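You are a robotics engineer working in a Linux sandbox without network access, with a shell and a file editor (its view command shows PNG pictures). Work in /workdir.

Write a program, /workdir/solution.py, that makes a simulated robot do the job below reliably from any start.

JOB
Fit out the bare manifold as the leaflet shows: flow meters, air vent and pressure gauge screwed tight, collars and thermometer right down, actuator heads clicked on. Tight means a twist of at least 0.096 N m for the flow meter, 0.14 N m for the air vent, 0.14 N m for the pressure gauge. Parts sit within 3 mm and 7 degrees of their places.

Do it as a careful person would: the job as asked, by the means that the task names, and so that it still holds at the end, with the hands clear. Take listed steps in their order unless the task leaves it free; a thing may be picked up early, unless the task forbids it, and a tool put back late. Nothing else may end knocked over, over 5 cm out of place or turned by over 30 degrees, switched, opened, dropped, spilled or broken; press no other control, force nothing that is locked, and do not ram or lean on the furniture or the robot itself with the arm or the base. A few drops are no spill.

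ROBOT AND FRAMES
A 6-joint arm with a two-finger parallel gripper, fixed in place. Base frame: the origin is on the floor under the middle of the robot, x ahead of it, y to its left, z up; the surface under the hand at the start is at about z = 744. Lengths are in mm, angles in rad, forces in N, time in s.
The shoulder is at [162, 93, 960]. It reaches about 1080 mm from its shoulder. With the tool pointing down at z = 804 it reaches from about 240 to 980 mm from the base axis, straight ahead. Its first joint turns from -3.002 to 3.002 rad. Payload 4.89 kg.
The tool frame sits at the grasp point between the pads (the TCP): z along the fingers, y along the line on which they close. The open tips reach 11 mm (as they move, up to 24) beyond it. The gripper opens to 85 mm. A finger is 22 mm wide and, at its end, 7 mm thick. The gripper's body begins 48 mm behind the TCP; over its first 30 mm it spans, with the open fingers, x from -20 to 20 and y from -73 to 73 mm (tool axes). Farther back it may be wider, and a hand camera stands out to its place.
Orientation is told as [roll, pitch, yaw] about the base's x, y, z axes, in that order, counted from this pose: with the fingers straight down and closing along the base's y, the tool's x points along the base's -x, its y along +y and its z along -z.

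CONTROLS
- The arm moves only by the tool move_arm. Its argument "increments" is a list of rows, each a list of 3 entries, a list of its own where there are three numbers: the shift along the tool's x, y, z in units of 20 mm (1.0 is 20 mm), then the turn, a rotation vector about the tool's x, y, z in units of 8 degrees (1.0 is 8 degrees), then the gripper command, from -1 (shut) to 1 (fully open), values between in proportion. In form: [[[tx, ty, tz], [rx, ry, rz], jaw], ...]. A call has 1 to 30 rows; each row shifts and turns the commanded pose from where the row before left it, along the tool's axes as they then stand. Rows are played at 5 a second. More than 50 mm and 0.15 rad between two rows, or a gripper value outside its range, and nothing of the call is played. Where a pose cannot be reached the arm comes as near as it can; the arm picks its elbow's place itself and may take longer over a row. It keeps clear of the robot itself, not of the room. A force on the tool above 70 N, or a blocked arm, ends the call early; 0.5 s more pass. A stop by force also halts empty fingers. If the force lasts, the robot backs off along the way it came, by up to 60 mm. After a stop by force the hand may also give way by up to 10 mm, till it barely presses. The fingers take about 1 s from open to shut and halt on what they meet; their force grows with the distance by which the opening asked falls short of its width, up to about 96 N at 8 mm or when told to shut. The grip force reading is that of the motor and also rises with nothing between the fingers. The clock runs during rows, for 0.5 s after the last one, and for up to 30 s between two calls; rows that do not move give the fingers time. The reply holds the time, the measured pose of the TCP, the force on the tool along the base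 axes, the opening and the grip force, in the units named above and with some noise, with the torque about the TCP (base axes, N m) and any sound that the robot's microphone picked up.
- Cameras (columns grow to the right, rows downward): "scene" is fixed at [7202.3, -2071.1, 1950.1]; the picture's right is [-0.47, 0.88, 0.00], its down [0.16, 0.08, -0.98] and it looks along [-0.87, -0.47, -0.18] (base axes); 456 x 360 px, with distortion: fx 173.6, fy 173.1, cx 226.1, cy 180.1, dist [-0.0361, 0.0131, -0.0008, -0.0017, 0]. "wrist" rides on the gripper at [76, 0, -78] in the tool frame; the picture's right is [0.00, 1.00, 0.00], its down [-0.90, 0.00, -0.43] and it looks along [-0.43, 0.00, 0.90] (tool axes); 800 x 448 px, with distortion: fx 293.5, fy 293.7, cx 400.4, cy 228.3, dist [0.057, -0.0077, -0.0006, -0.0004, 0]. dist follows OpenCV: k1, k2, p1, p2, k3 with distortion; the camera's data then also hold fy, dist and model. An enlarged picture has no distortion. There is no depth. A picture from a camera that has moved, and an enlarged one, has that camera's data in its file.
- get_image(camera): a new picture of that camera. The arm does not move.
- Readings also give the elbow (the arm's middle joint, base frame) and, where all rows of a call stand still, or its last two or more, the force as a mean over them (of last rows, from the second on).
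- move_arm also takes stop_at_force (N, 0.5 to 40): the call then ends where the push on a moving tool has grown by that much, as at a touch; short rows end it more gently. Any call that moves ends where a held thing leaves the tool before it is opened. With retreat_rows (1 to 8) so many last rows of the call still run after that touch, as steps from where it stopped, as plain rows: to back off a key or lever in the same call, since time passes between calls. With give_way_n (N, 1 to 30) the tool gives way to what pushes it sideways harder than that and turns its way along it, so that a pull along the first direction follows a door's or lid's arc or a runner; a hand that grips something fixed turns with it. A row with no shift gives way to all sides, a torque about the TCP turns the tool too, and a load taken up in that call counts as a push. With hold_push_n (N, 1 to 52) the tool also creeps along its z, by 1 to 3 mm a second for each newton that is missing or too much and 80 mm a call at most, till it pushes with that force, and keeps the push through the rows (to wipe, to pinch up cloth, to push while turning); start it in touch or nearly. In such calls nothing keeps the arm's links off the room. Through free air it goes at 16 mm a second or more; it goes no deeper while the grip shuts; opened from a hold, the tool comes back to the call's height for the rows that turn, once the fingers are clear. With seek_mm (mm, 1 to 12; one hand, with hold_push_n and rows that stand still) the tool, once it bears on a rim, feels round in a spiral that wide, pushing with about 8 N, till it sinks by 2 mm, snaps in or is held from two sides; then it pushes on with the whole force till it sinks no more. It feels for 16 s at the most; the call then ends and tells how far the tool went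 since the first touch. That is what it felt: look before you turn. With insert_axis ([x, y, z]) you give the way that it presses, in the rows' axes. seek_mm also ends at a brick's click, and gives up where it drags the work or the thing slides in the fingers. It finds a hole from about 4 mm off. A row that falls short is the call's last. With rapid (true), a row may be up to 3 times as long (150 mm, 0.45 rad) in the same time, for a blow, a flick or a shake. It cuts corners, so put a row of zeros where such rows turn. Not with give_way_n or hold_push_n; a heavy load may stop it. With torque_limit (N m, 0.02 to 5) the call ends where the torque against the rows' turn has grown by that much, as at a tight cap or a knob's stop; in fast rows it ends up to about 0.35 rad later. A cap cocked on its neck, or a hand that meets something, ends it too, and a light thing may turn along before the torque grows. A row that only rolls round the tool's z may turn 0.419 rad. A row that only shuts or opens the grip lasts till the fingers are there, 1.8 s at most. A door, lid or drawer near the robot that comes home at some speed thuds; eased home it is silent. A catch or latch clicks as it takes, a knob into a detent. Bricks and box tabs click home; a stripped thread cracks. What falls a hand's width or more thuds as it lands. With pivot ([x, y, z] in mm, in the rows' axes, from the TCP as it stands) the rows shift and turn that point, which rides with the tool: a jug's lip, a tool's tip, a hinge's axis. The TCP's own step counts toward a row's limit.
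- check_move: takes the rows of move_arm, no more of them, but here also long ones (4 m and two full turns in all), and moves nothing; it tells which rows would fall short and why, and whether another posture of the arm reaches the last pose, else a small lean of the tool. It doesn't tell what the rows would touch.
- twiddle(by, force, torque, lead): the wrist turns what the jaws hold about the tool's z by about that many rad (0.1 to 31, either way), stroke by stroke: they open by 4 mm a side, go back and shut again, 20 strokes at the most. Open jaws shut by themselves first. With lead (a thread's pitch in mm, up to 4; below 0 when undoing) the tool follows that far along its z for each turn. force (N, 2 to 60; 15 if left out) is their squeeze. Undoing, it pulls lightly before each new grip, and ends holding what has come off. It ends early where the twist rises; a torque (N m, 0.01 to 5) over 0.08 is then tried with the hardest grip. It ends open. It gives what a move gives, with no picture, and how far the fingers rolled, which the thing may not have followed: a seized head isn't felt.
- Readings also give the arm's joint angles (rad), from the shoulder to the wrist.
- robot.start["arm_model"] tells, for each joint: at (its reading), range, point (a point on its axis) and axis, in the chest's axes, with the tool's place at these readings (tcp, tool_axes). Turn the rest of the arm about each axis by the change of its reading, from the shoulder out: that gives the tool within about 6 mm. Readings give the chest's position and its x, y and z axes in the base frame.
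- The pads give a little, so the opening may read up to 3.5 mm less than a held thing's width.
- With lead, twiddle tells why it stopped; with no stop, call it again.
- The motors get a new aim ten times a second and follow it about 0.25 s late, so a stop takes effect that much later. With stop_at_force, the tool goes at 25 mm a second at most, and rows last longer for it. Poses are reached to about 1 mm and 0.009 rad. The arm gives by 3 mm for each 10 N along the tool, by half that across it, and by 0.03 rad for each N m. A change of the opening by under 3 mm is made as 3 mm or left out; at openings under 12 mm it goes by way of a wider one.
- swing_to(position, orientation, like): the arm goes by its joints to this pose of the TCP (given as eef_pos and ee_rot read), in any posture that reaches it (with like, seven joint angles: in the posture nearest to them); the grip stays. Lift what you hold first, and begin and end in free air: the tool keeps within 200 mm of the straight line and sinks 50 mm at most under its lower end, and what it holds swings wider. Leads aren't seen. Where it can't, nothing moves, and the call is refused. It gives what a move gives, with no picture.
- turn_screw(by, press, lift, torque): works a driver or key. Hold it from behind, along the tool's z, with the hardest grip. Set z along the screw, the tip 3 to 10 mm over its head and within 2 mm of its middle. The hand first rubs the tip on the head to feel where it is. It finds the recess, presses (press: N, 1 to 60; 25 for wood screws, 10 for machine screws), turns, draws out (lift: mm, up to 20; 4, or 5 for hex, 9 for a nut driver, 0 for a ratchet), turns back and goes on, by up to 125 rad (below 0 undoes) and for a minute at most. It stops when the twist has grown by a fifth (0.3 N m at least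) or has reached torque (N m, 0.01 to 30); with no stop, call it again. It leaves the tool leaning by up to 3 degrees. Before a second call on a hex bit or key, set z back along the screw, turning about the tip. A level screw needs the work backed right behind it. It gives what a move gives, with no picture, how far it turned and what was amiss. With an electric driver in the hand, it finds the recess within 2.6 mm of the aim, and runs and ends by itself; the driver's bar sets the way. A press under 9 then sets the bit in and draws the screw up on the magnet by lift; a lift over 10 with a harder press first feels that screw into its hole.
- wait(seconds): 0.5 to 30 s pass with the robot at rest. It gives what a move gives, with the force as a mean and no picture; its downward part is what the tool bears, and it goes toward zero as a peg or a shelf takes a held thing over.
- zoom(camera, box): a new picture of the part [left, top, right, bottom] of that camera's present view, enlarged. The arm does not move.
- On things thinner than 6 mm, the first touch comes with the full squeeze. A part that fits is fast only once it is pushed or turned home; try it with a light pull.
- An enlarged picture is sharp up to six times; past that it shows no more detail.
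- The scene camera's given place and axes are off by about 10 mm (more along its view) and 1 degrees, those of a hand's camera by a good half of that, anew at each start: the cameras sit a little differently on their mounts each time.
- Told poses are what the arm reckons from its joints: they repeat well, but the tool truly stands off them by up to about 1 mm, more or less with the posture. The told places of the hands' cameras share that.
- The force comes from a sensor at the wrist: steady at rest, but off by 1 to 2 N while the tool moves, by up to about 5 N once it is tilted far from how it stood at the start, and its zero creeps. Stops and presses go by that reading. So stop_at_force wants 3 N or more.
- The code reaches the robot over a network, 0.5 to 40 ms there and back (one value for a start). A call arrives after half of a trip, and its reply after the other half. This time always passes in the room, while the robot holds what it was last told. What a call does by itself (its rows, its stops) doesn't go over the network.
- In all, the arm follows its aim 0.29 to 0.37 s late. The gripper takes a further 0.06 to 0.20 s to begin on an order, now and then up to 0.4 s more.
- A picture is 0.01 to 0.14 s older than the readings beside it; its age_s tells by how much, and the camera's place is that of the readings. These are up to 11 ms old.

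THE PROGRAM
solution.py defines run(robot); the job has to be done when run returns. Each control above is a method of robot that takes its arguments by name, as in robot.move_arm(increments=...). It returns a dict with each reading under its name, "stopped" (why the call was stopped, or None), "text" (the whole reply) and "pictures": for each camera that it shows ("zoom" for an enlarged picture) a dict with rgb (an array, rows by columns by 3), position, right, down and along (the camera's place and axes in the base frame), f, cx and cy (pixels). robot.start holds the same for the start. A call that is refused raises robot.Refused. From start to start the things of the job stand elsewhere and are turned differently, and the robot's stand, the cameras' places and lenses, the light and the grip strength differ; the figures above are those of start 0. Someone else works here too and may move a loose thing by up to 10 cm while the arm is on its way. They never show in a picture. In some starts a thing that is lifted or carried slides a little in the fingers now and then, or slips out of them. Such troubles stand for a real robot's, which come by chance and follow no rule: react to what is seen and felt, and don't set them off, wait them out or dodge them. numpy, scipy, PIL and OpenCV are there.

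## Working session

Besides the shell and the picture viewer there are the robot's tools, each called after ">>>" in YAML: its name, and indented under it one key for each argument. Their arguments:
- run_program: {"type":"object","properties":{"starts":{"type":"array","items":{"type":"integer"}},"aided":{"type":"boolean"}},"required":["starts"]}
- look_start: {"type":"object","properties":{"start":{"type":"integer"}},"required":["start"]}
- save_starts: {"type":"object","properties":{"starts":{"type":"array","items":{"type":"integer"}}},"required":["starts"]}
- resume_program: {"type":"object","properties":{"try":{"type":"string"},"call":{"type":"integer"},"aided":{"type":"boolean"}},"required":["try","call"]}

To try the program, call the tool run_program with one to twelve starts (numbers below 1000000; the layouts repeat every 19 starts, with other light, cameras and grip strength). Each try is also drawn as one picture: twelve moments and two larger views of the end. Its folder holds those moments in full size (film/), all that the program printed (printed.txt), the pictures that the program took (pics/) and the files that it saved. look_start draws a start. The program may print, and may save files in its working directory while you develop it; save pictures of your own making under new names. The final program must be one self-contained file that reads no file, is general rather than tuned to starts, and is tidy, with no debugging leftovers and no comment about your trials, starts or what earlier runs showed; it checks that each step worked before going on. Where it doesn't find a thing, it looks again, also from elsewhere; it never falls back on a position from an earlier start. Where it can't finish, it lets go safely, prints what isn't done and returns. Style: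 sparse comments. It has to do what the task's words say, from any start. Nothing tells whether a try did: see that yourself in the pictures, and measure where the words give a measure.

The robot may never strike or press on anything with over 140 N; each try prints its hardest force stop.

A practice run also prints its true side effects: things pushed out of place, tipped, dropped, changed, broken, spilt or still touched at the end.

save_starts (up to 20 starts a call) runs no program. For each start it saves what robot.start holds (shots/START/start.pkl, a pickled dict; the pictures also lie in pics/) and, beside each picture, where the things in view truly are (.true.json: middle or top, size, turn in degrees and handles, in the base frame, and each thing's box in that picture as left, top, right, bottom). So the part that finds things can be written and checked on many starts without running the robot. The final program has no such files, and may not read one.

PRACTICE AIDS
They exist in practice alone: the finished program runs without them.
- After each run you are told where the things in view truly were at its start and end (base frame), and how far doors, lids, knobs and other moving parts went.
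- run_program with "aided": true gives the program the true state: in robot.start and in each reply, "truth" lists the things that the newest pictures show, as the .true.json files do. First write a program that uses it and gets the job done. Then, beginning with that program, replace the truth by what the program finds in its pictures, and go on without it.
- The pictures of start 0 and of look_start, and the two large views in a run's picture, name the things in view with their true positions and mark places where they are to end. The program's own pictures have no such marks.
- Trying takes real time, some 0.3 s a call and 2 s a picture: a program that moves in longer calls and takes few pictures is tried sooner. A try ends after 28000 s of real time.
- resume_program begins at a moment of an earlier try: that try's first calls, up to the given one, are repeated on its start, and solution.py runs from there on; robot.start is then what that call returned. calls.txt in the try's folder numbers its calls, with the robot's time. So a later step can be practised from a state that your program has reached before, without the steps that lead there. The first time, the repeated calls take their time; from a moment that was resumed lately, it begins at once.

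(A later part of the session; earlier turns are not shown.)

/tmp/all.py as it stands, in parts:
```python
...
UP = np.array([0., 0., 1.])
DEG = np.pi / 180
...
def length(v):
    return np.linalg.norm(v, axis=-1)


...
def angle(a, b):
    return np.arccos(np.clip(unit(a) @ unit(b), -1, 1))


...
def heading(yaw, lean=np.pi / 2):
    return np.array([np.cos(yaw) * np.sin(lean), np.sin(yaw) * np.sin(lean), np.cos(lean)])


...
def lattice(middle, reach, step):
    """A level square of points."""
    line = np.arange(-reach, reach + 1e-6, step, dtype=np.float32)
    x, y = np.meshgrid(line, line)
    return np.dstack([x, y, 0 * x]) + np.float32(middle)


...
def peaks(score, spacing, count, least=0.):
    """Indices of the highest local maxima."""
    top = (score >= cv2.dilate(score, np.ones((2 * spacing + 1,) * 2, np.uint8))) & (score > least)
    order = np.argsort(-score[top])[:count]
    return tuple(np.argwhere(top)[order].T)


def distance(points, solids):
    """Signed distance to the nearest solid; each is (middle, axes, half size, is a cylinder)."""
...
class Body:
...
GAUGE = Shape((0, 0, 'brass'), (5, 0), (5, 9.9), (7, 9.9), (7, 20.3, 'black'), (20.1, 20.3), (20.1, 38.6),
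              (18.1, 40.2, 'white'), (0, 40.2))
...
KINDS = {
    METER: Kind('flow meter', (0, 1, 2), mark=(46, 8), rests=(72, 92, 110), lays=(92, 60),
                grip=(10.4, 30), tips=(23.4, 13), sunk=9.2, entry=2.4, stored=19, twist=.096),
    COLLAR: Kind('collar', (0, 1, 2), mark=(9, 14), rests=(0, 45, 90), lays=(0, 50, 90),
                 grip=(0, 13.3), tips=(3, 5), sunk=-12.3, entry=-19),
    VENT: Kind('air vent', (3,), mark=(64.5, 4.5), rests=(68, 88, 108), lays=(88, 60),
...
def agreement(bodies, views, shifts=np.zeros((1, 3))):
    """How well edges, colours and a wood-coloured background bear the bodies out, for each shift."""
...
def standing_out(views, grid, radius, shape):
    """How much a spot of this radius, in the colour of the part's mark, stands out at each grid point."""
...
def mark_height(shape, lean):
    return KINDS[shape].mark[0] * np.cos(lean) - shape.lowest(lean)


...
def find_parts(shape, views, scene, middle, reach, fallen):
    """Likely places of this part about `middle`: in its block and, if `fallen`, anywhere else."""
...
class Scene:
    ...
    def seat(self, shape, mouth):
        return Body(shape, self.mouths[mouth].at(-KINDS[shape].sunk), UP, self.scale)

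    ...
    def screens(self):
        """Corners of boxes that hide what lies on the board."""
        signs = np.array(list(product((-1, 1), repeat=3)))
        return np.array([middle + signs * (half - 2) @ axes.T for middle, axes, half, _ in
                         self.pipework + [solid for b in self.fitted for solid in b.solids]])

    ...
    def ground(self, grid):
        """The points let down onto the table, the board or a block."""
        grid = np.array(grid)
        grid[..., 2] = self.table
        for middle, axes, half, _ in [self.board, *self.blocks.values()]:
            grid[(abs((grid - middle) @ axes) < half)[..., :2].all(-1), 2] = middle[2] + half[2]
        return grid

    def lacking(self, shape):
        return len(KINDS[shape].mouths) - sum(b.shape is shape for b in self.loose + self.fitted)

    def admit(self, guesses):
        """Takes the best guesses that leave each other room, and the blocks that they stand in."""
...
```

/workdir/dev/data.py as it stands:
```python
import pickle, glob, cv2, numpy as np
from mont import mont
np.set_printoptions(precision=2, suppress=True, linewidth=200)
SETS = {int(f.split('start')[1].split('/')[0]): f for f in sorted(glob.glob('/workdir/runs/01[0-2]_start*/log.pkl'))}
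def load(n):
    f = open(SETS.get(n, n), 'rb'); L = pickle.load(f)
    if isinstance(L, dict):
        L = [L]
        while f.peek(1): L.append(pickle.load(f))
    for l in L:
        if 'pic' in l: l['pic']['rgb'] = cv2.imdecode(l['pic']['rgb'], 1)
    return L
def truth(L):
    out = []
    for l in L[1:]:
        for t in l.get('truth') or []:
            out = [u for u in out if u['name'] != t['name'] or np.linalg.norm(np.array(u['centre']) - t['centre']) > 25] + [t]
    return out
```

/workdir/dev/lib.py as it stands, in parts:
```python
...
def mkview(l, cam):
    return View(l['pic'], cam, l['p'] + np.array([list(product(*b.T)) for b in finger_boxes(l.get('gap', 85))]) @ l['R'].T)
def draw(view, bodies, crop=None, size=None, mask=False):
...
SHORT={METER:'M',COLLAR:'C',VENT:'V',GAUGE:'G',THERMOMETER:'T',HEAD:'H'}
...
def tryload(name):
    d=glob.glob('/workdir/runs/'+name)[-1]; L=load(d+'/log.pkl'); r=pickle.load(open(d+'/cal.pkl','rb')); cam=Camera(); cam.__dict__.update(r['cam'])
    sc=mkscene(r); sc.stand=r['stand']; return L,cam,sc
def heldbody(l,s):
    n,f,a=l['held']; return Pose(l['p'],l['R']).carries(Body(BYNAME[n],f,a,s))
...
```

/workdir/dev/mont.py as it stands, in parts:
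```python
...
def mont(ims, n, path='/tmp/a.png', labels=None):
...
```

View /tmp/a.png

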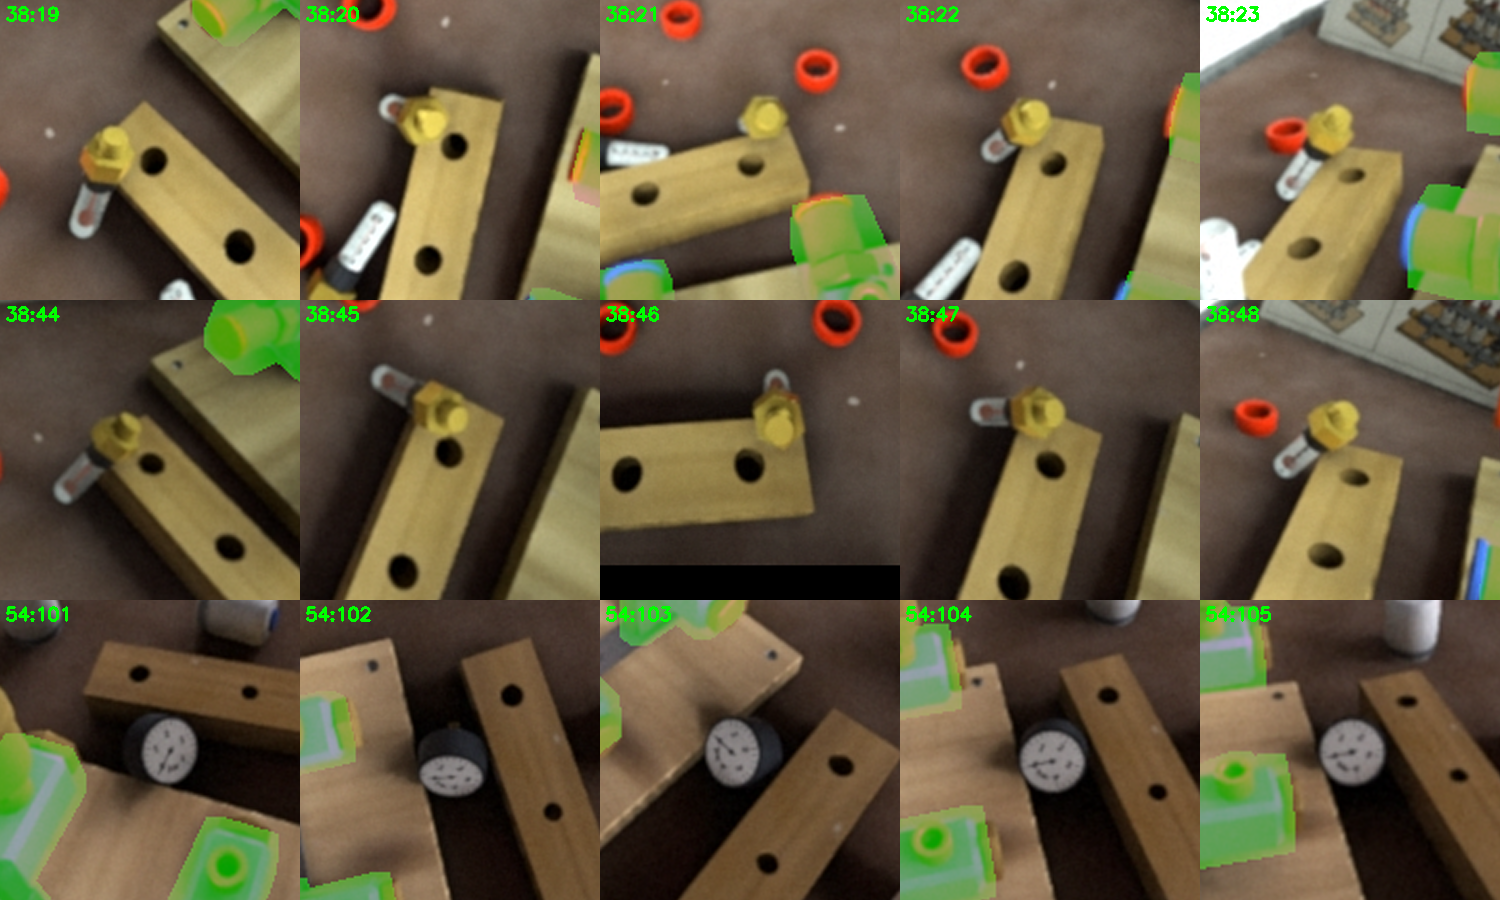

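```bash
cd /workdir/dev && cat > t19.py <<'EOF'
from lib import *
L,cam,sc=tryload('019_start54')
steps=[(s,i) for s,k in KINDS.items() for i in k.mouths]
sc.fitted=[sc.seat(*s) for s in steps[:7]]
views=[mkview(L[i],cam) for i in range(101,106)]
for v in views: v.screens=np.array([*v.screens,*sc.screens()])
P=np.array([312,-449.3,sc.table]); T=np.array([334,-512,758.])
G=find_parts(GAUGE,views,sc,P,240,True)
for b in sorted(G,key=lambda b:-b.score)[:8]: print(b.middle,round(angle(b.axis,UP)/DEG),round(b.score,2),distance((b.skin+b.middle)/2,sc.fixtures).min(), agreement([b],views).T)
lean=52*DEG; shape=GAUGE
marks=np.float32(sc.ground(lattice(P,240,3))+UP*sc.scale*mark_height(shape,lean))
so=standing_out(views,marks,18/3,shape); pk=peaks(so,4,80,.003)
for m,s in list(zip(marks[pk],so[pk]))[:30]: print(m,round(s,3),round(length(m-T)),round(distance([m],sc.fixtures)[0]))
EOF
python t19.py
```

```text
[ 332.48 -513.02  758.27] 52 0.71 11.402527 [[0.9  0.86 0.92]]
[ 332.26 -513.1   758.23] 52 0.71 11.538612 [[0.9  0.85 0.93]]
[ 328.05 -507.    756.25] 4 0.35 12.164597 [[0.66 0.58 0.93]]
[ 358.07 -652.06  771.43] 0 0.3 98.197815 [[0.58 0.57 0.9 ]]
[  87.11 -451.99  754.96] 49 0.3 172.92172 [[0.5  0.8  0.74]]
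[ 358.13 -652.19  771.3 ] 0 0.3 98.27925 [[0.58 0.57 0.9 ]]
[ 314.06 -308.33  762.94] 15 0.3 32.432095 [[0.48 0.63 0.97]]
[  88.23 -448.63  755.1 ] 48 0.28 171.0545 [[0.5  0.78 0.72]]
[ 321.   -311.3   764.71] 0.613 201 36
[ 330.   -509.3   764.71] 0.512 8 23
[ 231.   -584.3   764.71] 0.493 126 146
[ 102.   -443.3   764.71] 0.46 242 170
[ 354.   -656.3   764.71] 0.379 146 113
[ 522.   -479.3   764.71] 0.29 191 28
[ 552.   -539.3   764.71] 0.226 220 92
[ 222.   -263.3   764.71] 0.221 273 138
[ 396.   -425.3   782.22] 0.18 109 22
[ 504.   -326.3   782.22] 0.167 253 22
[ 144.   -215.3   764.71] 0.091 352 226
[ 342.   -365.3   782.22] 0.09 149 14
[ 276.   -209.3   764.71] 0.082 308 142
[  96.   -374.3   764.71] 0.065 275 175
[ 450.   -263.3   782.22] 0.065 275 20
[ 117.   -296.3   764.71] 0.061 306 188
[  72.   -383.3   764.71] 0.053 292 197
[  96.   -209.3   764.71] 0.025 385 262
[ 189.   -299.3   764.71] 0.012 258 133
[ 213.   -209.3   764.71] 0.012 326 184
[ 144.   -689.3   764.71] 0.003 260 281
```

```bash
cd /workdir/dev && ../lg 2>/dev/null; grep -E "<(vent|gauge)" ../runs/019_start54/log.txt | head -3 | cut -c1-150; cat >> lib.py <<'EOF'
STEPS=[(s,i) for s,k in KINDS.items() for i in k.mouths]
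def logged(run,call):
    out=[]
    for line in open(glob.glob('/workdir/runs/'+run)[-1]+'/log.txt'):
        m=re.match(r' *(\d+) +[\d.]+ +<(\w+) \[(.*?)\] lean (\S+) az (\S+) s(\S+)',line)
        if m and call is None: call=int(m[1])
        if m and int(m[1])==call and m.groups()[1:] not in out: out.append(m.groups()[1:])
    return out
def tobody(g,s):
    sh=[k for k in KINDS if KINDS[k].name.endswith(g[0])][0]; ax=heading(float(g[3])*DEG,float(g[2])*DEG)
    return Body(sh,np.array(g[1].split(),float)-ax*s*sh.height/2,ax,s,float(g[4].strip('>')))
def withblocks(run):
    L,cam,sc=tryload(run); sc.admit([tobody(g,sc.scale) for g in logged(run,None)]); return L,cam,sc
EOF
sed -i "s/L,cam,sc=tryload('019_start54')/L,cam,sc=withblocks('019_start54'); sc.loose=[]/; s/\[:30\]/[:8]/" t19.py; python t19.py
```

```text
  58   49.4     <gauge [ 268.9 -508.2  781. ] lean 0 az 148 s0.70 err [-1.1 -0.2  0. ] tilt 0>
  58   49.4     <vent [ 320.  -554.9  795.5] lean 0 az 150 s0.42 err [-1.   0.1  0.5] tilt 0>
 100  126.7     <gauge [ 268.9 -508.2  781. ] lean 0 az 148 s0.70 err [-1.1 -0.2  0. ] tilt 0>
[ 332.48 -513.02  758.27] 52 0.71 11.402527 [[0.9  0.86 0.92]]
[ 332.26 -513.1   758.23] 52 0.71 11.538612 [[0.9  0.85 0.93]]
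[ 328.05 -507.    756.25] 4 0.35 12.164597 [[0.66 0.58 0.93]]
[ 358.07 -652.06  771.43] 0 0.3 98.197815 [[0.58 0.57 0.9 ]]
[  87.11 -451.99  754.96] 49 0.3 172.92172 [[0.5  0.8  0.74]]
[ 358.13 -652.19  771.3 ] 0 0.3 98.27925 [[0.58 0.57 0.9 ]]
[ 314.06 -308.33  762.94] 15 0.3 32.432095 [[0.48 0.63 0.97]]
[  88.23 -448.63  755.1 ] 48 0.28 171.0545 [[0.5  0.78 0.72]]
[ 321.   -311.3   764.71] 0.613 201 36
[ 330.   -509.3   764.71] 0.512 8 23
[ 231.   -584.3   764.71] 0.493 126 146
[ 102.   -443.3   764.71] 0.46 242 170
[ 354.   -656.3   764.71] 0.379 146 113
[ 522.   -479.3   764.71] 0.29 191 28
[ 552.   -539.3   764.71] 0.226 220 92
[ 222.   -263.3   764.71] 0.221 273 138
```

```bash
cd /workdir; awk '$1>=703 && $1<=733' runs/019_start54/log.txt | grep -v " mv " | sed 's/  */ /g' | cut -c1-140 | head -40; diff <(cat src/[a-y]_*.py) runs/019_start54/solution.py | head -5
```

```text
 703 1001.0 pic 105
 703 1001.0 <head [ 104.6 -441.4 762.6] lean 91 az 35 s0.60 err [-1.4 -0.4 0.6] tilt 90>
 703 1001.0 <head [ 358.2 -652.4 769.4] lean 0 az -3 s0.51 err [-1.8 -0.4 0.4] tilt 0>
 703 1001.0 <thermometer [ 320.1 -312.3 761.3] lean 0 az 31 s0.86 err [-0.9 -0.3 0.3] tilt 0>
 703 1001.0 <head [ 234.6 -576.4 762.6] lean 91 az 130 s0.46 err [-1.4 -0.4 0.6] tilt 91>
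 703 1001.0 <head [ 104.6 -441.4 762.6] lean 91 az 35 s0.60 err [-1.4 -0.4 0.6] tilt 90>
 703 1001.0 <head [ 358.2 -652.4 769.4] lean 0 az -3 s0.51 err [-1.8 -0.4 0.4] tilt 0>
 703 1001.0 <thermometer [ 320.1 -312.3 761.3] lean 0 az 31 s0.86 err [-0.9 -0.3 0.3] tilt 0>
 703 1001.0 <head [ 234.6 -576.4 762.6] lean 91 az 130 s0.46 err [-1.4 -0.4 0.6] tilt 91>
 703 1001.0 > search [pressure gauge [ 211.6 -574.3 742.9]]
 708 1013.8 pic 106
 712 1017.8 pic 107
 716 1021.7 pic 108
 720 1025.5 pic 109
 724 1028.1 pic 110
 724 1028.1 <thermometer [ 320.1 -312.3 761.3] lean 0 az 31 s0.86 err [-0.9 -0.3 0.3] tilt 0>
 724 1028.1 <head [ 104.4 -441.5 762.8] lean 91 az 36 s0.63 err [-1.6 -0.5 0.8] tilt 90>
 724 1028.1 <head [ 358.5 -652.6 768.9] lean 0 az 16 s0.63 err [-1.5 -0.6 -0.1] tilt 0>
 724 1028.1 <head [ 234.5 -576.5 762.5] lean 90 az 131 s0.52 err [-1.5 -0.5 0.5] tilt 91>
 724 1028.1 <gauge [ 300.4 -331.6 781.1] lean 6 az -142 s0.21 err [ 30.4 176.4 0.1] tilt 0>
 724 1028.1 <thermometer [ 320.1 -312.3 761.3] lean 0 az 31 s0.86 err [-0.9 -0.3 0.3] tilt 0>
 724 1028.1 <head [ 104.4 -441.5 762.8] lean 91 az 36 s0.63 err [-1.6 -0.5 0.8] tilt 90>
 724 1028.1 <head [ 358.5 -652.6 768.9] lean 0 az 16 s0.63 err [-1.5 -0.6 -0.1] tilt 0>
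 724 1028.1 <head [ 234.5 -576.5 762.5] lean 90 az 131 s0.52 err [-1.5 -0.5 0.5] tilt 91>
 724 1028.1 <gauge [ 300.4 -331.6 781.1] lean 6 az -142 s0.21 err [ 30.4 176.4 0.1] tilt 0>
 728 1035.4 pic 111
 732 1039.3 pic 112
 732 1039.3 < inspect [None [V111 V112]] cpu 0.4
 732 1039.3 > search [pressure gauge [ 300.4 -331.6 781.1]]
1601a1602,1699
> 
> 
> # ================= development logging
> import pickle, time, traceback
```

```bash
cd /workdir/dev && cat > t19.py <<'EOF'
from lib import *
L,cam,sc=withblocks('019_start54'); sc.loose=[]
sc.fitted=[sc.seat(*s) for s in STEPS[:7]]
views=[mkview(L[i],cam) for i in range(101,106)]
for v in views: v.screens=np.array([*v.screens,*sc.screens()])
print([l['call'] for l in L[101:106]])
P=np.array([312,-449.3,sc.table])
G=[b for o in KINDS if sc.lacking(o) for b in find_parts(o,views,sc,P,240,True)]
for b in sorted(G,key=lambda b:-b.score)[:12]: print(SHORT[b.shape],b.middle,round(angle(b.axis,UP)/DEG),round(b.score,2))
sc.admit(G)
print([(SHORT[b.shape],b.middle) for b in sc.loose])
EOF
python t19.py
```

```text
[684, 688, 692, 696, 703]
T [ 320.12 -312.32  761.35] 0 0.86
T [ 320.12 -312.32  761.34] 0 0.86
T [ 323.83 -310.79  761.02] 19 0.74
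G [ 332.48 -513.02  758.27] 52 0.71
G [ 332.26 -513.1   758.23] 52 0.71
T [ 323.9  -308.05  762.55] 32 0.69
H [ 104.26 -441.68  762.38] 91 0.59
H [ 358.22 -652.22  769.54] 0 0.51
T [ 330.51 -506.43  759.64] 33 0.51
T [ 325.58 -505.83  761.25] 36 0.48
H [ 234.59 -576.37  762.6 ] 91 0.46
T [ 330.45 -509.19  763.75] 66 0.43
[('T', array([ 320.12, -312.32,  761.35])), ('G', array([ 332.48, -513.02,  758.27])), ('H', array([ 104.26, -441.68,  762.38])), ('H', array([ 358.22, -652.22,  769.54])), ('H', array([ 234.59, -576.37,  762.6 ]))]
```

```bash
cd /workdir; grep -E "<(vent|gauge)" runs/019_start54/log.txt | sed 's/  */ /g' | cut -c1-120 | uniq | awk '$1<700' | tail -22
```

```text
 100 126.7 <gauge [ 268.9 -508.2 781. ] lean 0 az 148 s0.70 err [-1.1 -0.2 0. ] tilt 0>
 100 126.7 <vent [ 320. -554.9 795.5] lean 0 az 150 s0.42 err [-1. 0.1 0.5] tilt 0>
 270 382.2 <gauge [ 268.9 -508.2 781. ] lean 0 az 148 s0.70 err [-1.1 -0.2 0. ] tilt 0>
 270 382.2 <vent [ 320. -554.9 795.5] lean 0 az 150 s0.42 err [-1. 0.1 0.5] tilt 0>
 270 382.2 <gauge [ 268.9 -508.2 781. ] lean 0 az 148 s0.70 err [-1.1 -0.2 0. ] tilt 0>
 270 382.2 <vent [ 320. -554.9 795.5] lean 0 az 150 s0.42 err [-1. 0.1 0.5] tilt 0>
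 444 648.6 <gauge [ 268.9 -508.2 781. ] lean 0 az 148 s0.70 err [-1.1 -0.2 0. ] tilt 0>
 444 648.6 <vent [ 320. -554.9 795.5] lean 0 az 150 s0.42 err [-1. 0.1 0.5] tilt 0>
 444 648.6 <gauge [ 268.9 -508.2 781. ] lean 0 az 148 s0.70 err [-1.1 -0.2 0. ] tilt 0>
 444 648.6 <vent [ 320. -554.9 795.5] lean 0 az 150 s0.42 err [-1. 0.1 0.5] tilt 0>
 520 748.4 <gauge [ 268.9 -508.2 781. ] lean 0 az 148 s0.70 err [-1.1 -0.2 0. ] tilt 0>
 520 748.4 <vent [ 320. -554.9 795.5] lean 0 az 150 s0.42 err [-1. 0.1 0.5] tilt 0>
 520 748.4 <gauge [ 268.9 -508.2 781. ] lean 0 az 148 s0.70 err [-1.1 -0.2 0. ] tilt 0>
 520 748.4 <vent [ 320. -554.9 795.5] lean 0 az 150 s0.42 err [-1. 0.1 0.5] tilt 0>
 558 801.5 < inspect [<vent [ 319.7 -555.1 794.5] lean 0 az -159 s0.54 err [-1.3 -0.1 -0.5] tilt 0> [V81 V82]] cpu 0.6
 600 853.5 <gauge [ 268.5 -508.7 780.7] lean 0 az 76 s0.68 err [-1.5 -0.7 -0.3] tilt 0>
 600 853.5 <vent [ 367.8 -510.7 793. ] lean 0 az 46 s0.55 err [-1.2 -0.7 -0. ] tilt 0>
 600 853.5 <gauge [ 268.5 -508.7 780.7] lean 0 az 76 s0.68 err [-1.5 -0.7 -0.3] tilt 0>
 600 853.5 <vent [ 367.8 -510.7 793. ] lean 0 az 46 s0.55 err [-1.2 -0.7 -0. ] tilt 0>
 608 866.7 < inspect [<vent [ 367.9 -510.6 792.5] lean 0 az -31 s0.59 err [-1.1 -0.6 -0.5] tilt 0> [V91 V92]] cpu 0.5
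 619 883.7 < find_in_hand <vent [ 406. -477.2 897.7] lean 1 az -110 s0.61 err [-0. -0.2 -0.3] tilt 1> cpu 0.2
 658 948.4 < inspect [<gauge [ 268.6 -508.6 780.7] lean 0 az -144 s0.79 err [-1.4 -0.6 -0.3] tilt 0> [V96 V97]] cpu 0.5
```

```bash
cd /workdir; ./lg 019_start56 935 1030 'pic|short|^ *[0-9]+ +[0-9.]+ +<[a-z]' | grep -E "<|>|!|gap (3|4|0)" | cut -c1-165 | head -50; echo; ./lg 019_start38 925 965 'short|^ *[0-9]+ +[0-9.]+ +<[a-z]' | grep -E "<|>|!|pic|gap (3|4|0|1|2)" | cut -c1-165 | head -40
```

```text
 937 1531.9 mv 1 [153.1, -532.9, 779.8] q6 1.28 F [0.7 -3. 1.4] Tz -0.13 gap 38.4 83
 938 1533.5 mv 6 [153.2, -533.0, 819.6] q6 1.28 F [0.6 -2.7 -0.4] Tz -0.16 gap 38.4 84
 938 1535.3 > bring 
 940 1535.3 mv 10 [204.6, -515.0, 937.2] q6 0.59 F [0.6 -2.9 -0.3] Tz -0.17 gap 38.4 83
 942 1539.3 mv 1 [204.5, -515.1, 937.1] q6 0.59 F [0.5 -2.7 0.8] Tz -0.19 gap 0.0 66
 942 1540.7 !! bring TEST DROP
 942 1540.7 > recover 
 944 1543.5 > search [actuator head [204.5 -515.1 937.1]]
 973 1571.5 < inspect [<head [201.4 -520.3 773. ] lean 180 az 44 s0.60 err [0.4 -0.3 1. ] tilt 180> [V169 V170]]
 979 1578.9 mv 1 [208.6, -527.2, 781.0] q6 -0.47 F [1.6 -4.6 2.3] Tz -0.03 gap 38.4 82
 980 1580.5 mv 6 [208.5, -526.8, 820.3] q6 -0.47 F [1.5 -4.1 0.5] Tz -0.03 gap 38.4 82
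 980 1582.3 > bring 
 980 1582.3 > lay_down 
 982 1588.5 !! lay_down SIR 28: the held thing left the tool; the commanded pose is now the measured one
 982 1588.5 > recover 
 983 1588.5 mv 5 [286.1, -681.2, 907.2] q6 2.15 F [1.6 -4.2 2.1] Tz -0.02 gap 0.0 67
 983 1590.1 > bring 
 983 1590.1 !! bring the part has left the fingers
 983 1590.1 > recover 
 985 1593.1 > search [actuator head [286.1 -681.2 907.2]]
1014 1621.5 < inspect [<head [262.2 -663.2 766. ] lean 90 az 177 s0.71 err [0.2 -0.2 -0. ] tilt 91> [V177 V178]]
1020 1633.4 mv 1 [251.6, -662.0, 774.3] q6 1.35 F [0.4 -2.7 1.2] Tz -0.12 gap 38.4 89
1021 1635.0 mv 6 [251.5, -662.6, 814.6] q6 1.36 F [0.7 -3.1 -0.7] Tz -0.14 gap 38.4 89
1021 1636.8 > bring 
1023 1636.8 mv 30 [309.7, -589.1, 937.6] q6 0.41 F [0.7 -3.2 0.7] Tz -0.08 gap 0.0 10 heard: thud SIR 16: the held thing left the tool
1023 1640.4 !! bring SIR 16: the held thing left the tool; the commanded pose is now the measured one
1023 1640.4 > recover 
1025 1643.3 > search [actuator head [309.7 -589.1 937.6]]

 925 1296.1 mv 1 [457.0, -330.5, 856.6] q6 -0.06 F [0.3 0.3 1.3] Tz -0.42 gap 46.7 0
 926 1297.7 mv 6 [425.5, -290.7, 896.5] q6 -0.07 F [0.4 -0.2 0.2] Tz -0.41 gap 46.7 0
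 926 1299.5 < finish True
 928 1300.5 pic 160
 928 1300.5 < seen_over 0.26
 928 1300.5 > fit_part [actuator head 8]
 930 1300.5 mv 17 [273.5, -600.2, 922.4] q6 0.43 F [-1.1 -2.9 -1.3] Tz -0.03 gap 46.7 0
 932 1305.8 pic 161
 934 1305.8 mv 11 [303.3, -621.8, 918.1] q6 -0.77 F [-2.1 -2.9 -1.8] Tz -0.01 gap 46.7 0
 936 1309.7 pic 162
 936 1309.7 < inspect [<head [271.6 -599.6 764. ] lean 91 az 9 s0.57 err [-0.4 -0.6 1. ] tilt 92> [V161 V162]]
 936 1309.7 > pick 
 938 1309.7 mv 9 [302.6, -578.0, 825.9] q6 -1.30 F [-1. -5.1 -2.3] Tz -0.2 gap 46.7 0
 940 1315.2 pic 163
 941 1315.2 mv 15 stop_a=7 [276.4, -594.9, 780.8] q6 -1.35 F [-1.5 -4.9 -2.1] Tz -0.19 gap 46.7 0
 942 1318.9 mv 1 [276.4, -594.9, 780.9] q6 -1.35 F [-1.5 -5.1 -1.7] Tz -0.19 gap 39.1 49
 943 1320.4 mv 6 [276.6, -594.8, 820.9] q6 -1.35 F [-1.4 -4.4 -3.5] Tz -0.17 gap 39.1 49
 943 1322.3 < pick True
 943 1322.3 > bring 
 945 1322.3 mv 28 [418.9, -392.6, 874.1] q6 -2.60 F [-0.1 0.3 -1.3] Tz -0.04 gap 39.1 48
 947 1329.6 pic 164
 947 1329.6 < find_in_hand <head [430. -379.9 869.2] lean 0 az -124 s0.16 err [-0. -0.9 0.2] tilt 1>
 947 1329.6 !! look_at_held the part is not seen between the fingers
 947 1329.6 !! bring the part is not seen between the fingers
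 947 1329.6 > recover 
 948 1329.6 mv 5 [419.3, -392.8, 898.3] q6 -2.60 F [0.2 0.3 -2. ] Tz -0.04 gap 39.1 49
 948 1331.5 > bring 
 950 1331.5 mv 2 [418.4, -393.2, 874.6] q6 -2.60 F [0. 0.3 -1.1] Tz -0.02 gap 39.1 49
 952 1333.7 pic 165
 952 1333.7 < find_in_hand <head [429.6 -380.3 869.9] lean 0 az -124 s0.17 err [-0.4 -0.3 -0.1] tilt 1>
 952 1333.7 !! look_at_held the part is not seen between the fingers
 952 1333.7 !! bring the part is not seen between the fingers
 952 1333.7 > recover 
 953 1333.7 mv 5 [418.3, -392.9, 898.9] q6 -2.60 F [-0.2 0.1 -1.8] Tz -0.05 gap 39.1 49
 953 1335.6 > lay_down 
 955 1335.6 mv 30 [237.0, -563.0, 934.6] q6 0.74 F [-0.6 0.1 -0.7] Tz -0.14 gap 39.1 49
 956 1342.4 mv 9 [223.8, -575.7, 805.7] q6 0.99 F [-1.3 -0.4 -0.2] Tz -0.12 gap 39.1 49
 957 1344.9 mv 15 stop_a=4 [223.2, -576.0, 781.3] q6 0.99 F [-1.3 -0.4 0.6] Tz -0.12 gap 39.1 49 SIR 15: FORCE
 963 1355.7 pic 166
```

```bash
cd /workdir/dev && cat > t18.py <<'EOF'
from lib import *
L,cam,sc=tryload('019_start38')
l=L[164]; v=mkview(l,cam); b=heldbody(l,sc.scale); print(agreement([b],[v]).T)
mont([draw(v,[b],mask=True),v.rgb],2)
EOF
python t18.py; cd ..; grep -h find_in_hand runs/01[89]*/log.txt | sed -E 's/.*<(\w+) .* s([0-9.-]+).*/\1 \2/' | sort -k2 -n | head -14 | tr '\n' ';'
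```

```text
[[0.15 0.84 0.38]]
head 0.16;head 0.17;vent 0.28;thermometer 0.39;vent 0.39;thermometer 0.40;vent 0.41;head 0.42;meter 0.43;meter 0.43;meter 0.43;meter 0.43;gauge 0.44;meter 0.44;
```

View /tmp/a.png

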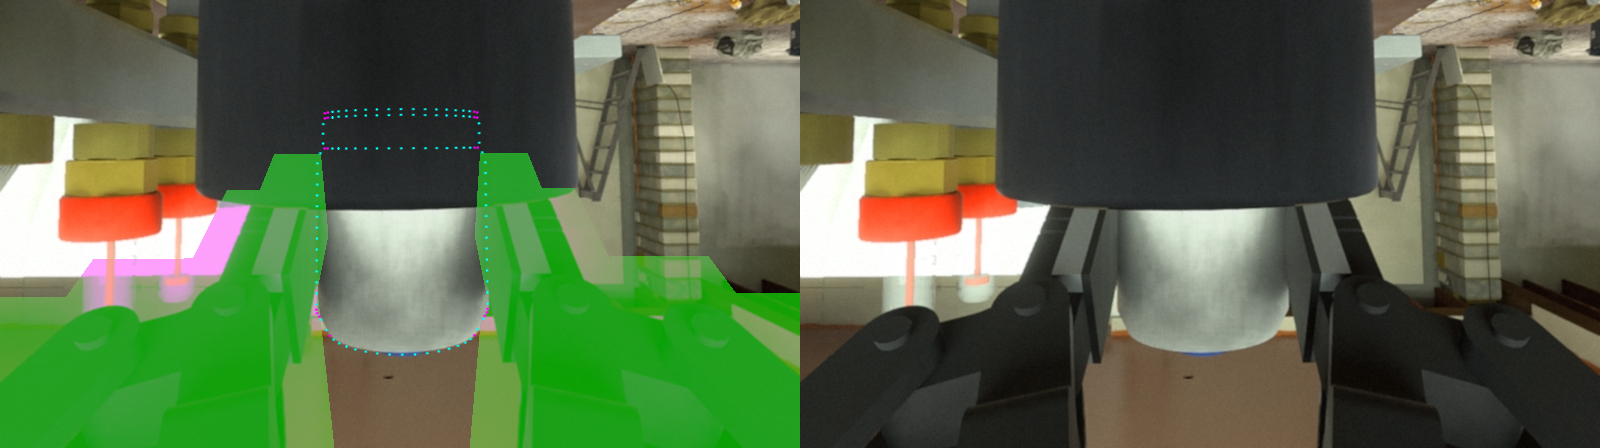

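```bash
cd /workdir; printf 'def run(robot):\n    robot.wait(seconds=1)\n' > solution.py; ./lg 019_start42 0 3000 'mv|pic|short|stroke|^ *[0-9]+ +[0-9.]+ +<[a-z]' | grep -E "fit_part|DROP|lay_down|!!" | cut -c1-60 | awk '{printf "%s %s %s %s %s; ", $1,$4,$5,$6,$7}'; tail -1 runs/019_start42/calls.txt
```

```text
59 fit_part [flow meter 0]; 107 fit_part [flow meter 1]; 126 bring TEST DROP ; 172 lay_down   ; 255 fit_part [flow meter 2]; 328 fit_part [collar 0] ; 347 bring TEST DROP ; 377 fit_part [collar 1] ; 433 fit_part [collar 2] ; 468 fit_part [air vent 3]; 487 bring TEST DROP ; 525 lay_down   ; 584 fit_part [pressure gauge 4]; 603 bring TEST DROP ; 683 fit_part [thermometer 5] ; 698 lay_down   ; 702 lay_down TEST DROP ; 743 lay_down   ; 778 fit_part [actuator head 7]; 808 fit_part [actuator head 8]; 828 bring TEST DROP ; 881 fit_part [actuator head 6]; 916 1371.3 s move_arm
```

>>> resume_program:
  try: "019_start42"
  call: 377

```text
start 42: the program ran to its end; ended at 575 s after 1 calls; force stops 0; side effects: none; picture: runs/022_start42/film.png
truly, at the start (base frame, mm): locking collar middle [759.0, 50.0, 749.0], turned -117.0 degrees; locking collar middle [780.0, -38.0, 749.0], turned -150.0 degrees; locking collar middle [841.0, -59.0, 749.0], turned -114.0 degrees; dial thermometer middle [375.0, -403.0, 760.0], turned 141.0 degrees; flow meter middle [668.0, -50.0, 801.0], turned -124.0 degrees; actuator head middle [211.0, -467.0, 763.0], turned -10.0 degrees; flow meter middle [726.0, -90.0, 801.0], turned -124.0 degrees; actuator head middle [321.0, -575.0, 763.0], turned 16.0 degrees; flow meter middle [785.0, -130.0, 801.0], turned -124.0 degrees; actuator head middle [397.0, -636.0, 763.0], turned 30.0 degrees; air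 vent middle [490.0, -554.0, 800.0], turned -126.0 degrees; pressure gauge middle [428.0, -509.0, 784.0], turned -126.0 degrees; flow meter block middle [726.0, -90.0, 758.0], turned -34.0 degrees
truly, at the end (base frame, mm): locking collar middle [643.0, -264.0, 881.0], turned -111.0 degrees; locking collar middle [780.0, -38.0, 749.0], turned -150.0 degrees; locking collar middle [841.0, -59.0, 749.0], turned -114.0 degrees; dial thermometer middle [375.0, -403.0, 760.0], turned 141.0 degrees; flow meter middle [568.0, -351.0, 889.0], turned 104.0 degrees; actuator head middle [211.0, -467.0, 763.0], turned -10.0 degrees; flow meter middle [606.0, -308.0, 889.0], turned 159.0 degrees; actuator head middle [321.0, -575.0, 763.0], turned 16.0 degrees; flow meter middle [643.0, -265.0, 889.0], turned 130.0 degrees; actuator head middle [397.0, -636.0, 763.0], turned 30.0 degrees; air vent middle [490.0, -554.0, 800.0], turned -126.0 degrees; pressure gauge middle [428.0, -509.0, 784.0], turned -126.0 degrees; flow meter block middle [726.0, -90.0, 758.0], turned -34.0 degrees; leaflet middle [902.0, -343.0, 872.0], turned -156.0 degrees; gauge block middle [428.0, -509.0, 758.0], turned -36.0 degrees
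```

```bash
cd /workdir; ./lg 019_start42 342 377 'pic|short' | cut -c1-130
```

```text
 342 524.5 mv 1 [759.1, 50.9, 770.6] q6 0.08 F [-0.8 -0.5 0.7] Tz 0.02 gap 32.7 93
 343 526.2 mv 6 [758.8, 51.0, 810.5] q6 0.08 F [-0.6 -0.1 -0.6] Tz 0.0 gap 32.7 94
 343 528.0 > bring 
 345 528.0 mv 18 [643.4, -264.7, 982.7] q6 -0.51 F [-0.9 -0.4 0.2] Tz 0.0 gap 32.7 93
 346 532.4 mv 1 [643.5, -264.4, 982.6] q6 -0.51 F [-0.7 -0.2 0.6] Tz 0.0 gap 48.5 0
 347 533.6 mv 1 [643.4, -264.4, 982.6] q6 -0.51 F [-0.7 -0.1 0.2] Tz 0.0 gap 0.0 71
 347 535.4 !! bring TEST DROP
 347 535.4 > recover 
 348 535.4 mv 1 [643.4, -264.4, 982.6] q6 -0.51 F [-0.9 -0.2 0.3] Tz 0.0 gap 7.9 0
 349 536.6 mv 6 [643.5, -264.3, 1047.2] q6 -0.51 F [-0.7 0.2 -0.7] Tz -0.01 gap 7.9 0
 351 538.5 mv 9 [644.4, -262.5, 1039.6] q6 0.42 F [-1.1 -1. 0.5] Tz 0.05 gap 7.9 0
 355 541.9 mv 11 [680.2, -256.4, 1034.9] q6 -0.77 F [-1.3 0.1 0.1] Tz -0.01 gap 7.9 0
 357 545.8 < seen_over 1.24
 357 545.8 < recover 1.24
 358 545.8 mv 1 [680.2, -256.4, 1034.7] q6 -0.77 F [-0.9 0.2 -0.2] Tz -0.01 gap 41.6 0
 360 547.3 mv 4 [643.6, -264.1, 972.3] q6 -0.51 F [-0.4 -0.8 0.3] Tz 0.01 gap 41.9 0
 361 548.8 mv 19 stop_a=7 [643.4, -264.5, 902.0] q6 -0.51 F [-0.8 -0.5 0.1] Tz 0.01 gap 41.6 0
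 362 553.2 mv 1 [643.4, -264.5, 902.1] q6 -0.51 F [-1.3 -0.6 0.4] Tz 0.01 gap 32.7 93
 362 554.6 > enter 
 363 554.6 mv 3 stop_a=5 [643.4, -264.5, 902.1] q6 -0.51 F [0.6 -0.2 0.1] Tz 0.01 gap 32.7 94 SIR 3: FORCE
 363 555.8 > push_home 
 364 555.8 mv 3 [643.4, -264.5, 902.1] q6 -0.51 F [-1.7 1.2 8.4] Tz 0.0 gap 32.7 94
 365 557.0 mv 4 [643.4, -264.5, 902.1] q6 -0.51 F [-3.6 3. 19.5] Tz 0.0 gap 32.7 94
 366 558.5 mv 3 [643.4, -264.5, 902.1] q6 -0.51 F [-3.1 1.4 27.6] Tz 0.02 gap 32.7 94
 367 559.7 mv 3 [643.4, -264.5, 902.1] q6 -0.51 F [-4.6 2.6 36.2] Tz 0.01 gap 32.7 94
 368 560.9 mv 3 [643.3, -264.5, 902.0] q6 -0.51 F [-1.2 2.1 42.1] Tz 0.01 gap 32.7 94
 369 562.2 mv 3 [643.2, -264.4, 902.0] q6 -0.51 F [-0.9 0.5 50.1] Tz 0.01 gap 32.7 94
 370 563.4 mv 7 [643.2, -264.4, 902.1] q6 -0.51 F [2.9 -1. 18.5] Tz 0.0 gap 32.7 94
 371 565.4 mv 3 [642.9, -263.8, 902.0] q6 -0.51 F [1.9 -2.8 7.8] Tz -0.02 gap 32.7 94
 372 566.6 mv 2 [643.0, -263.8, 902.0] q6 -0.51 F [0.8 -1.8 5.8] Tz 0.0 gap 32.7 94
 373 567.7 mv 1 [642.9, -263.8, 902.0] q6 -0.51 F [-0.3 0.5 -0.3] Tz 0.0 gap 40.3 0
 374 569.1 mv 6 [642.2, -263.0, 964.6] q6 -0.51 F [-0.2 0.5 -0.6] Tz -0.01 gap 40.3 0
 375 571.0 mv 2 [642.8, -264.0, 966.5] q6 -0.51 F [-0.9 0.4 -0.9] Tz 0.01 gap 40.3 0
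 375 572.0 < finish True
 377 573.0 < seen_over -1.11
 377 573.0 > fit_part [collar 1]
 377 573.0 > search [collar [643.4 -264.4 982.6]]
```

>>> resume_program:
  try: "019_start42"
  call: 915

```text
start 42: the program ran to its end; ended at 1369 s after 1 calls; force stops 0; side effects: mf head2 was dropped, not set down; mf gauge was dropped, not set down; mf vent was dropped, not set down; picture: runs/023_start42/film.png
truly, at the start (base frame, mm): locking collar middle [759.0, 50.0, 749.0], turned -117.0 degrees; locking collar middle [780.0, -38.0, 749.0], turned -150.0 degrees; locking collar middle [841.0, -59.0, 749.0], turned -114.0 degrees; dial thermometer middle [375.0, -403.0, 760.0], turned 141.0 degrees; flow meter middle [668.0, -50.0, 801.0], turned -124.0 degrees; actuator head middle [211.0, -467.0, 763.0], turned -10.0 degrees; flow meter middle [726.0, -90.0, 801.0], turned -124.0 degrees; actuator head middle [321.0, -575.0, 763.0], turned 16.0 degrees; flow meter middle [785.0, -130.0, 801.0], turned -124.0 degrees; actuator head middle [397.0, -636.0, 763.0], turned 30.0 degrees; air vent middle [490.0, -554.0, 800.0], turned -126.0 degrees; pressure gauge middle [428.0, -509.0, 784.0], turned -126.0 degrees; flow meter block middle [726.0, -90.0, 758.0], turned -34.0 degrees
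truly, at the end (base frame, mm): locking collar middle [643.0, -264.0, 881.0], turned -111.0 degrees; locking collar middle [606.0, -307.0, 881.0], turned 126.0 degrees; locking collar middle [568.0, -351.0, 881.0], turned -170.0 degrees; dial thermometer middle [684.0, -218.0, 870.0], turned 36.0 degrees; flow meter middle [568.0, -351.0, 889.0], turned 104.0 degrees; actuator head middle [527.0, -240.0, 853.0], turned 51.0 degrees; flow meter middle [606.0, -308.0, 889.0], turned 159.0 degrees; actuator head middle [489.0, -283.0, 852.0], turned -105.0 degrees; flow meter middle [643.0, -265.0, 889.0], turned 130.0 degrees; actuator head middle [565.0, -196.0, 852.0], turned 137.0 degrees; air vent middle [523.0, -402.0, 888.0], turned -18.0 degrees; pressure gauge middle [442.0, -337.0, 841.0], turned 155.0 degrees; flow meter block middle [726.0, -90.0, 758.0], turned -34.0 degrees; leaflet middle [902.0, -343.0, 872.0], turned -156.0 degrees
```

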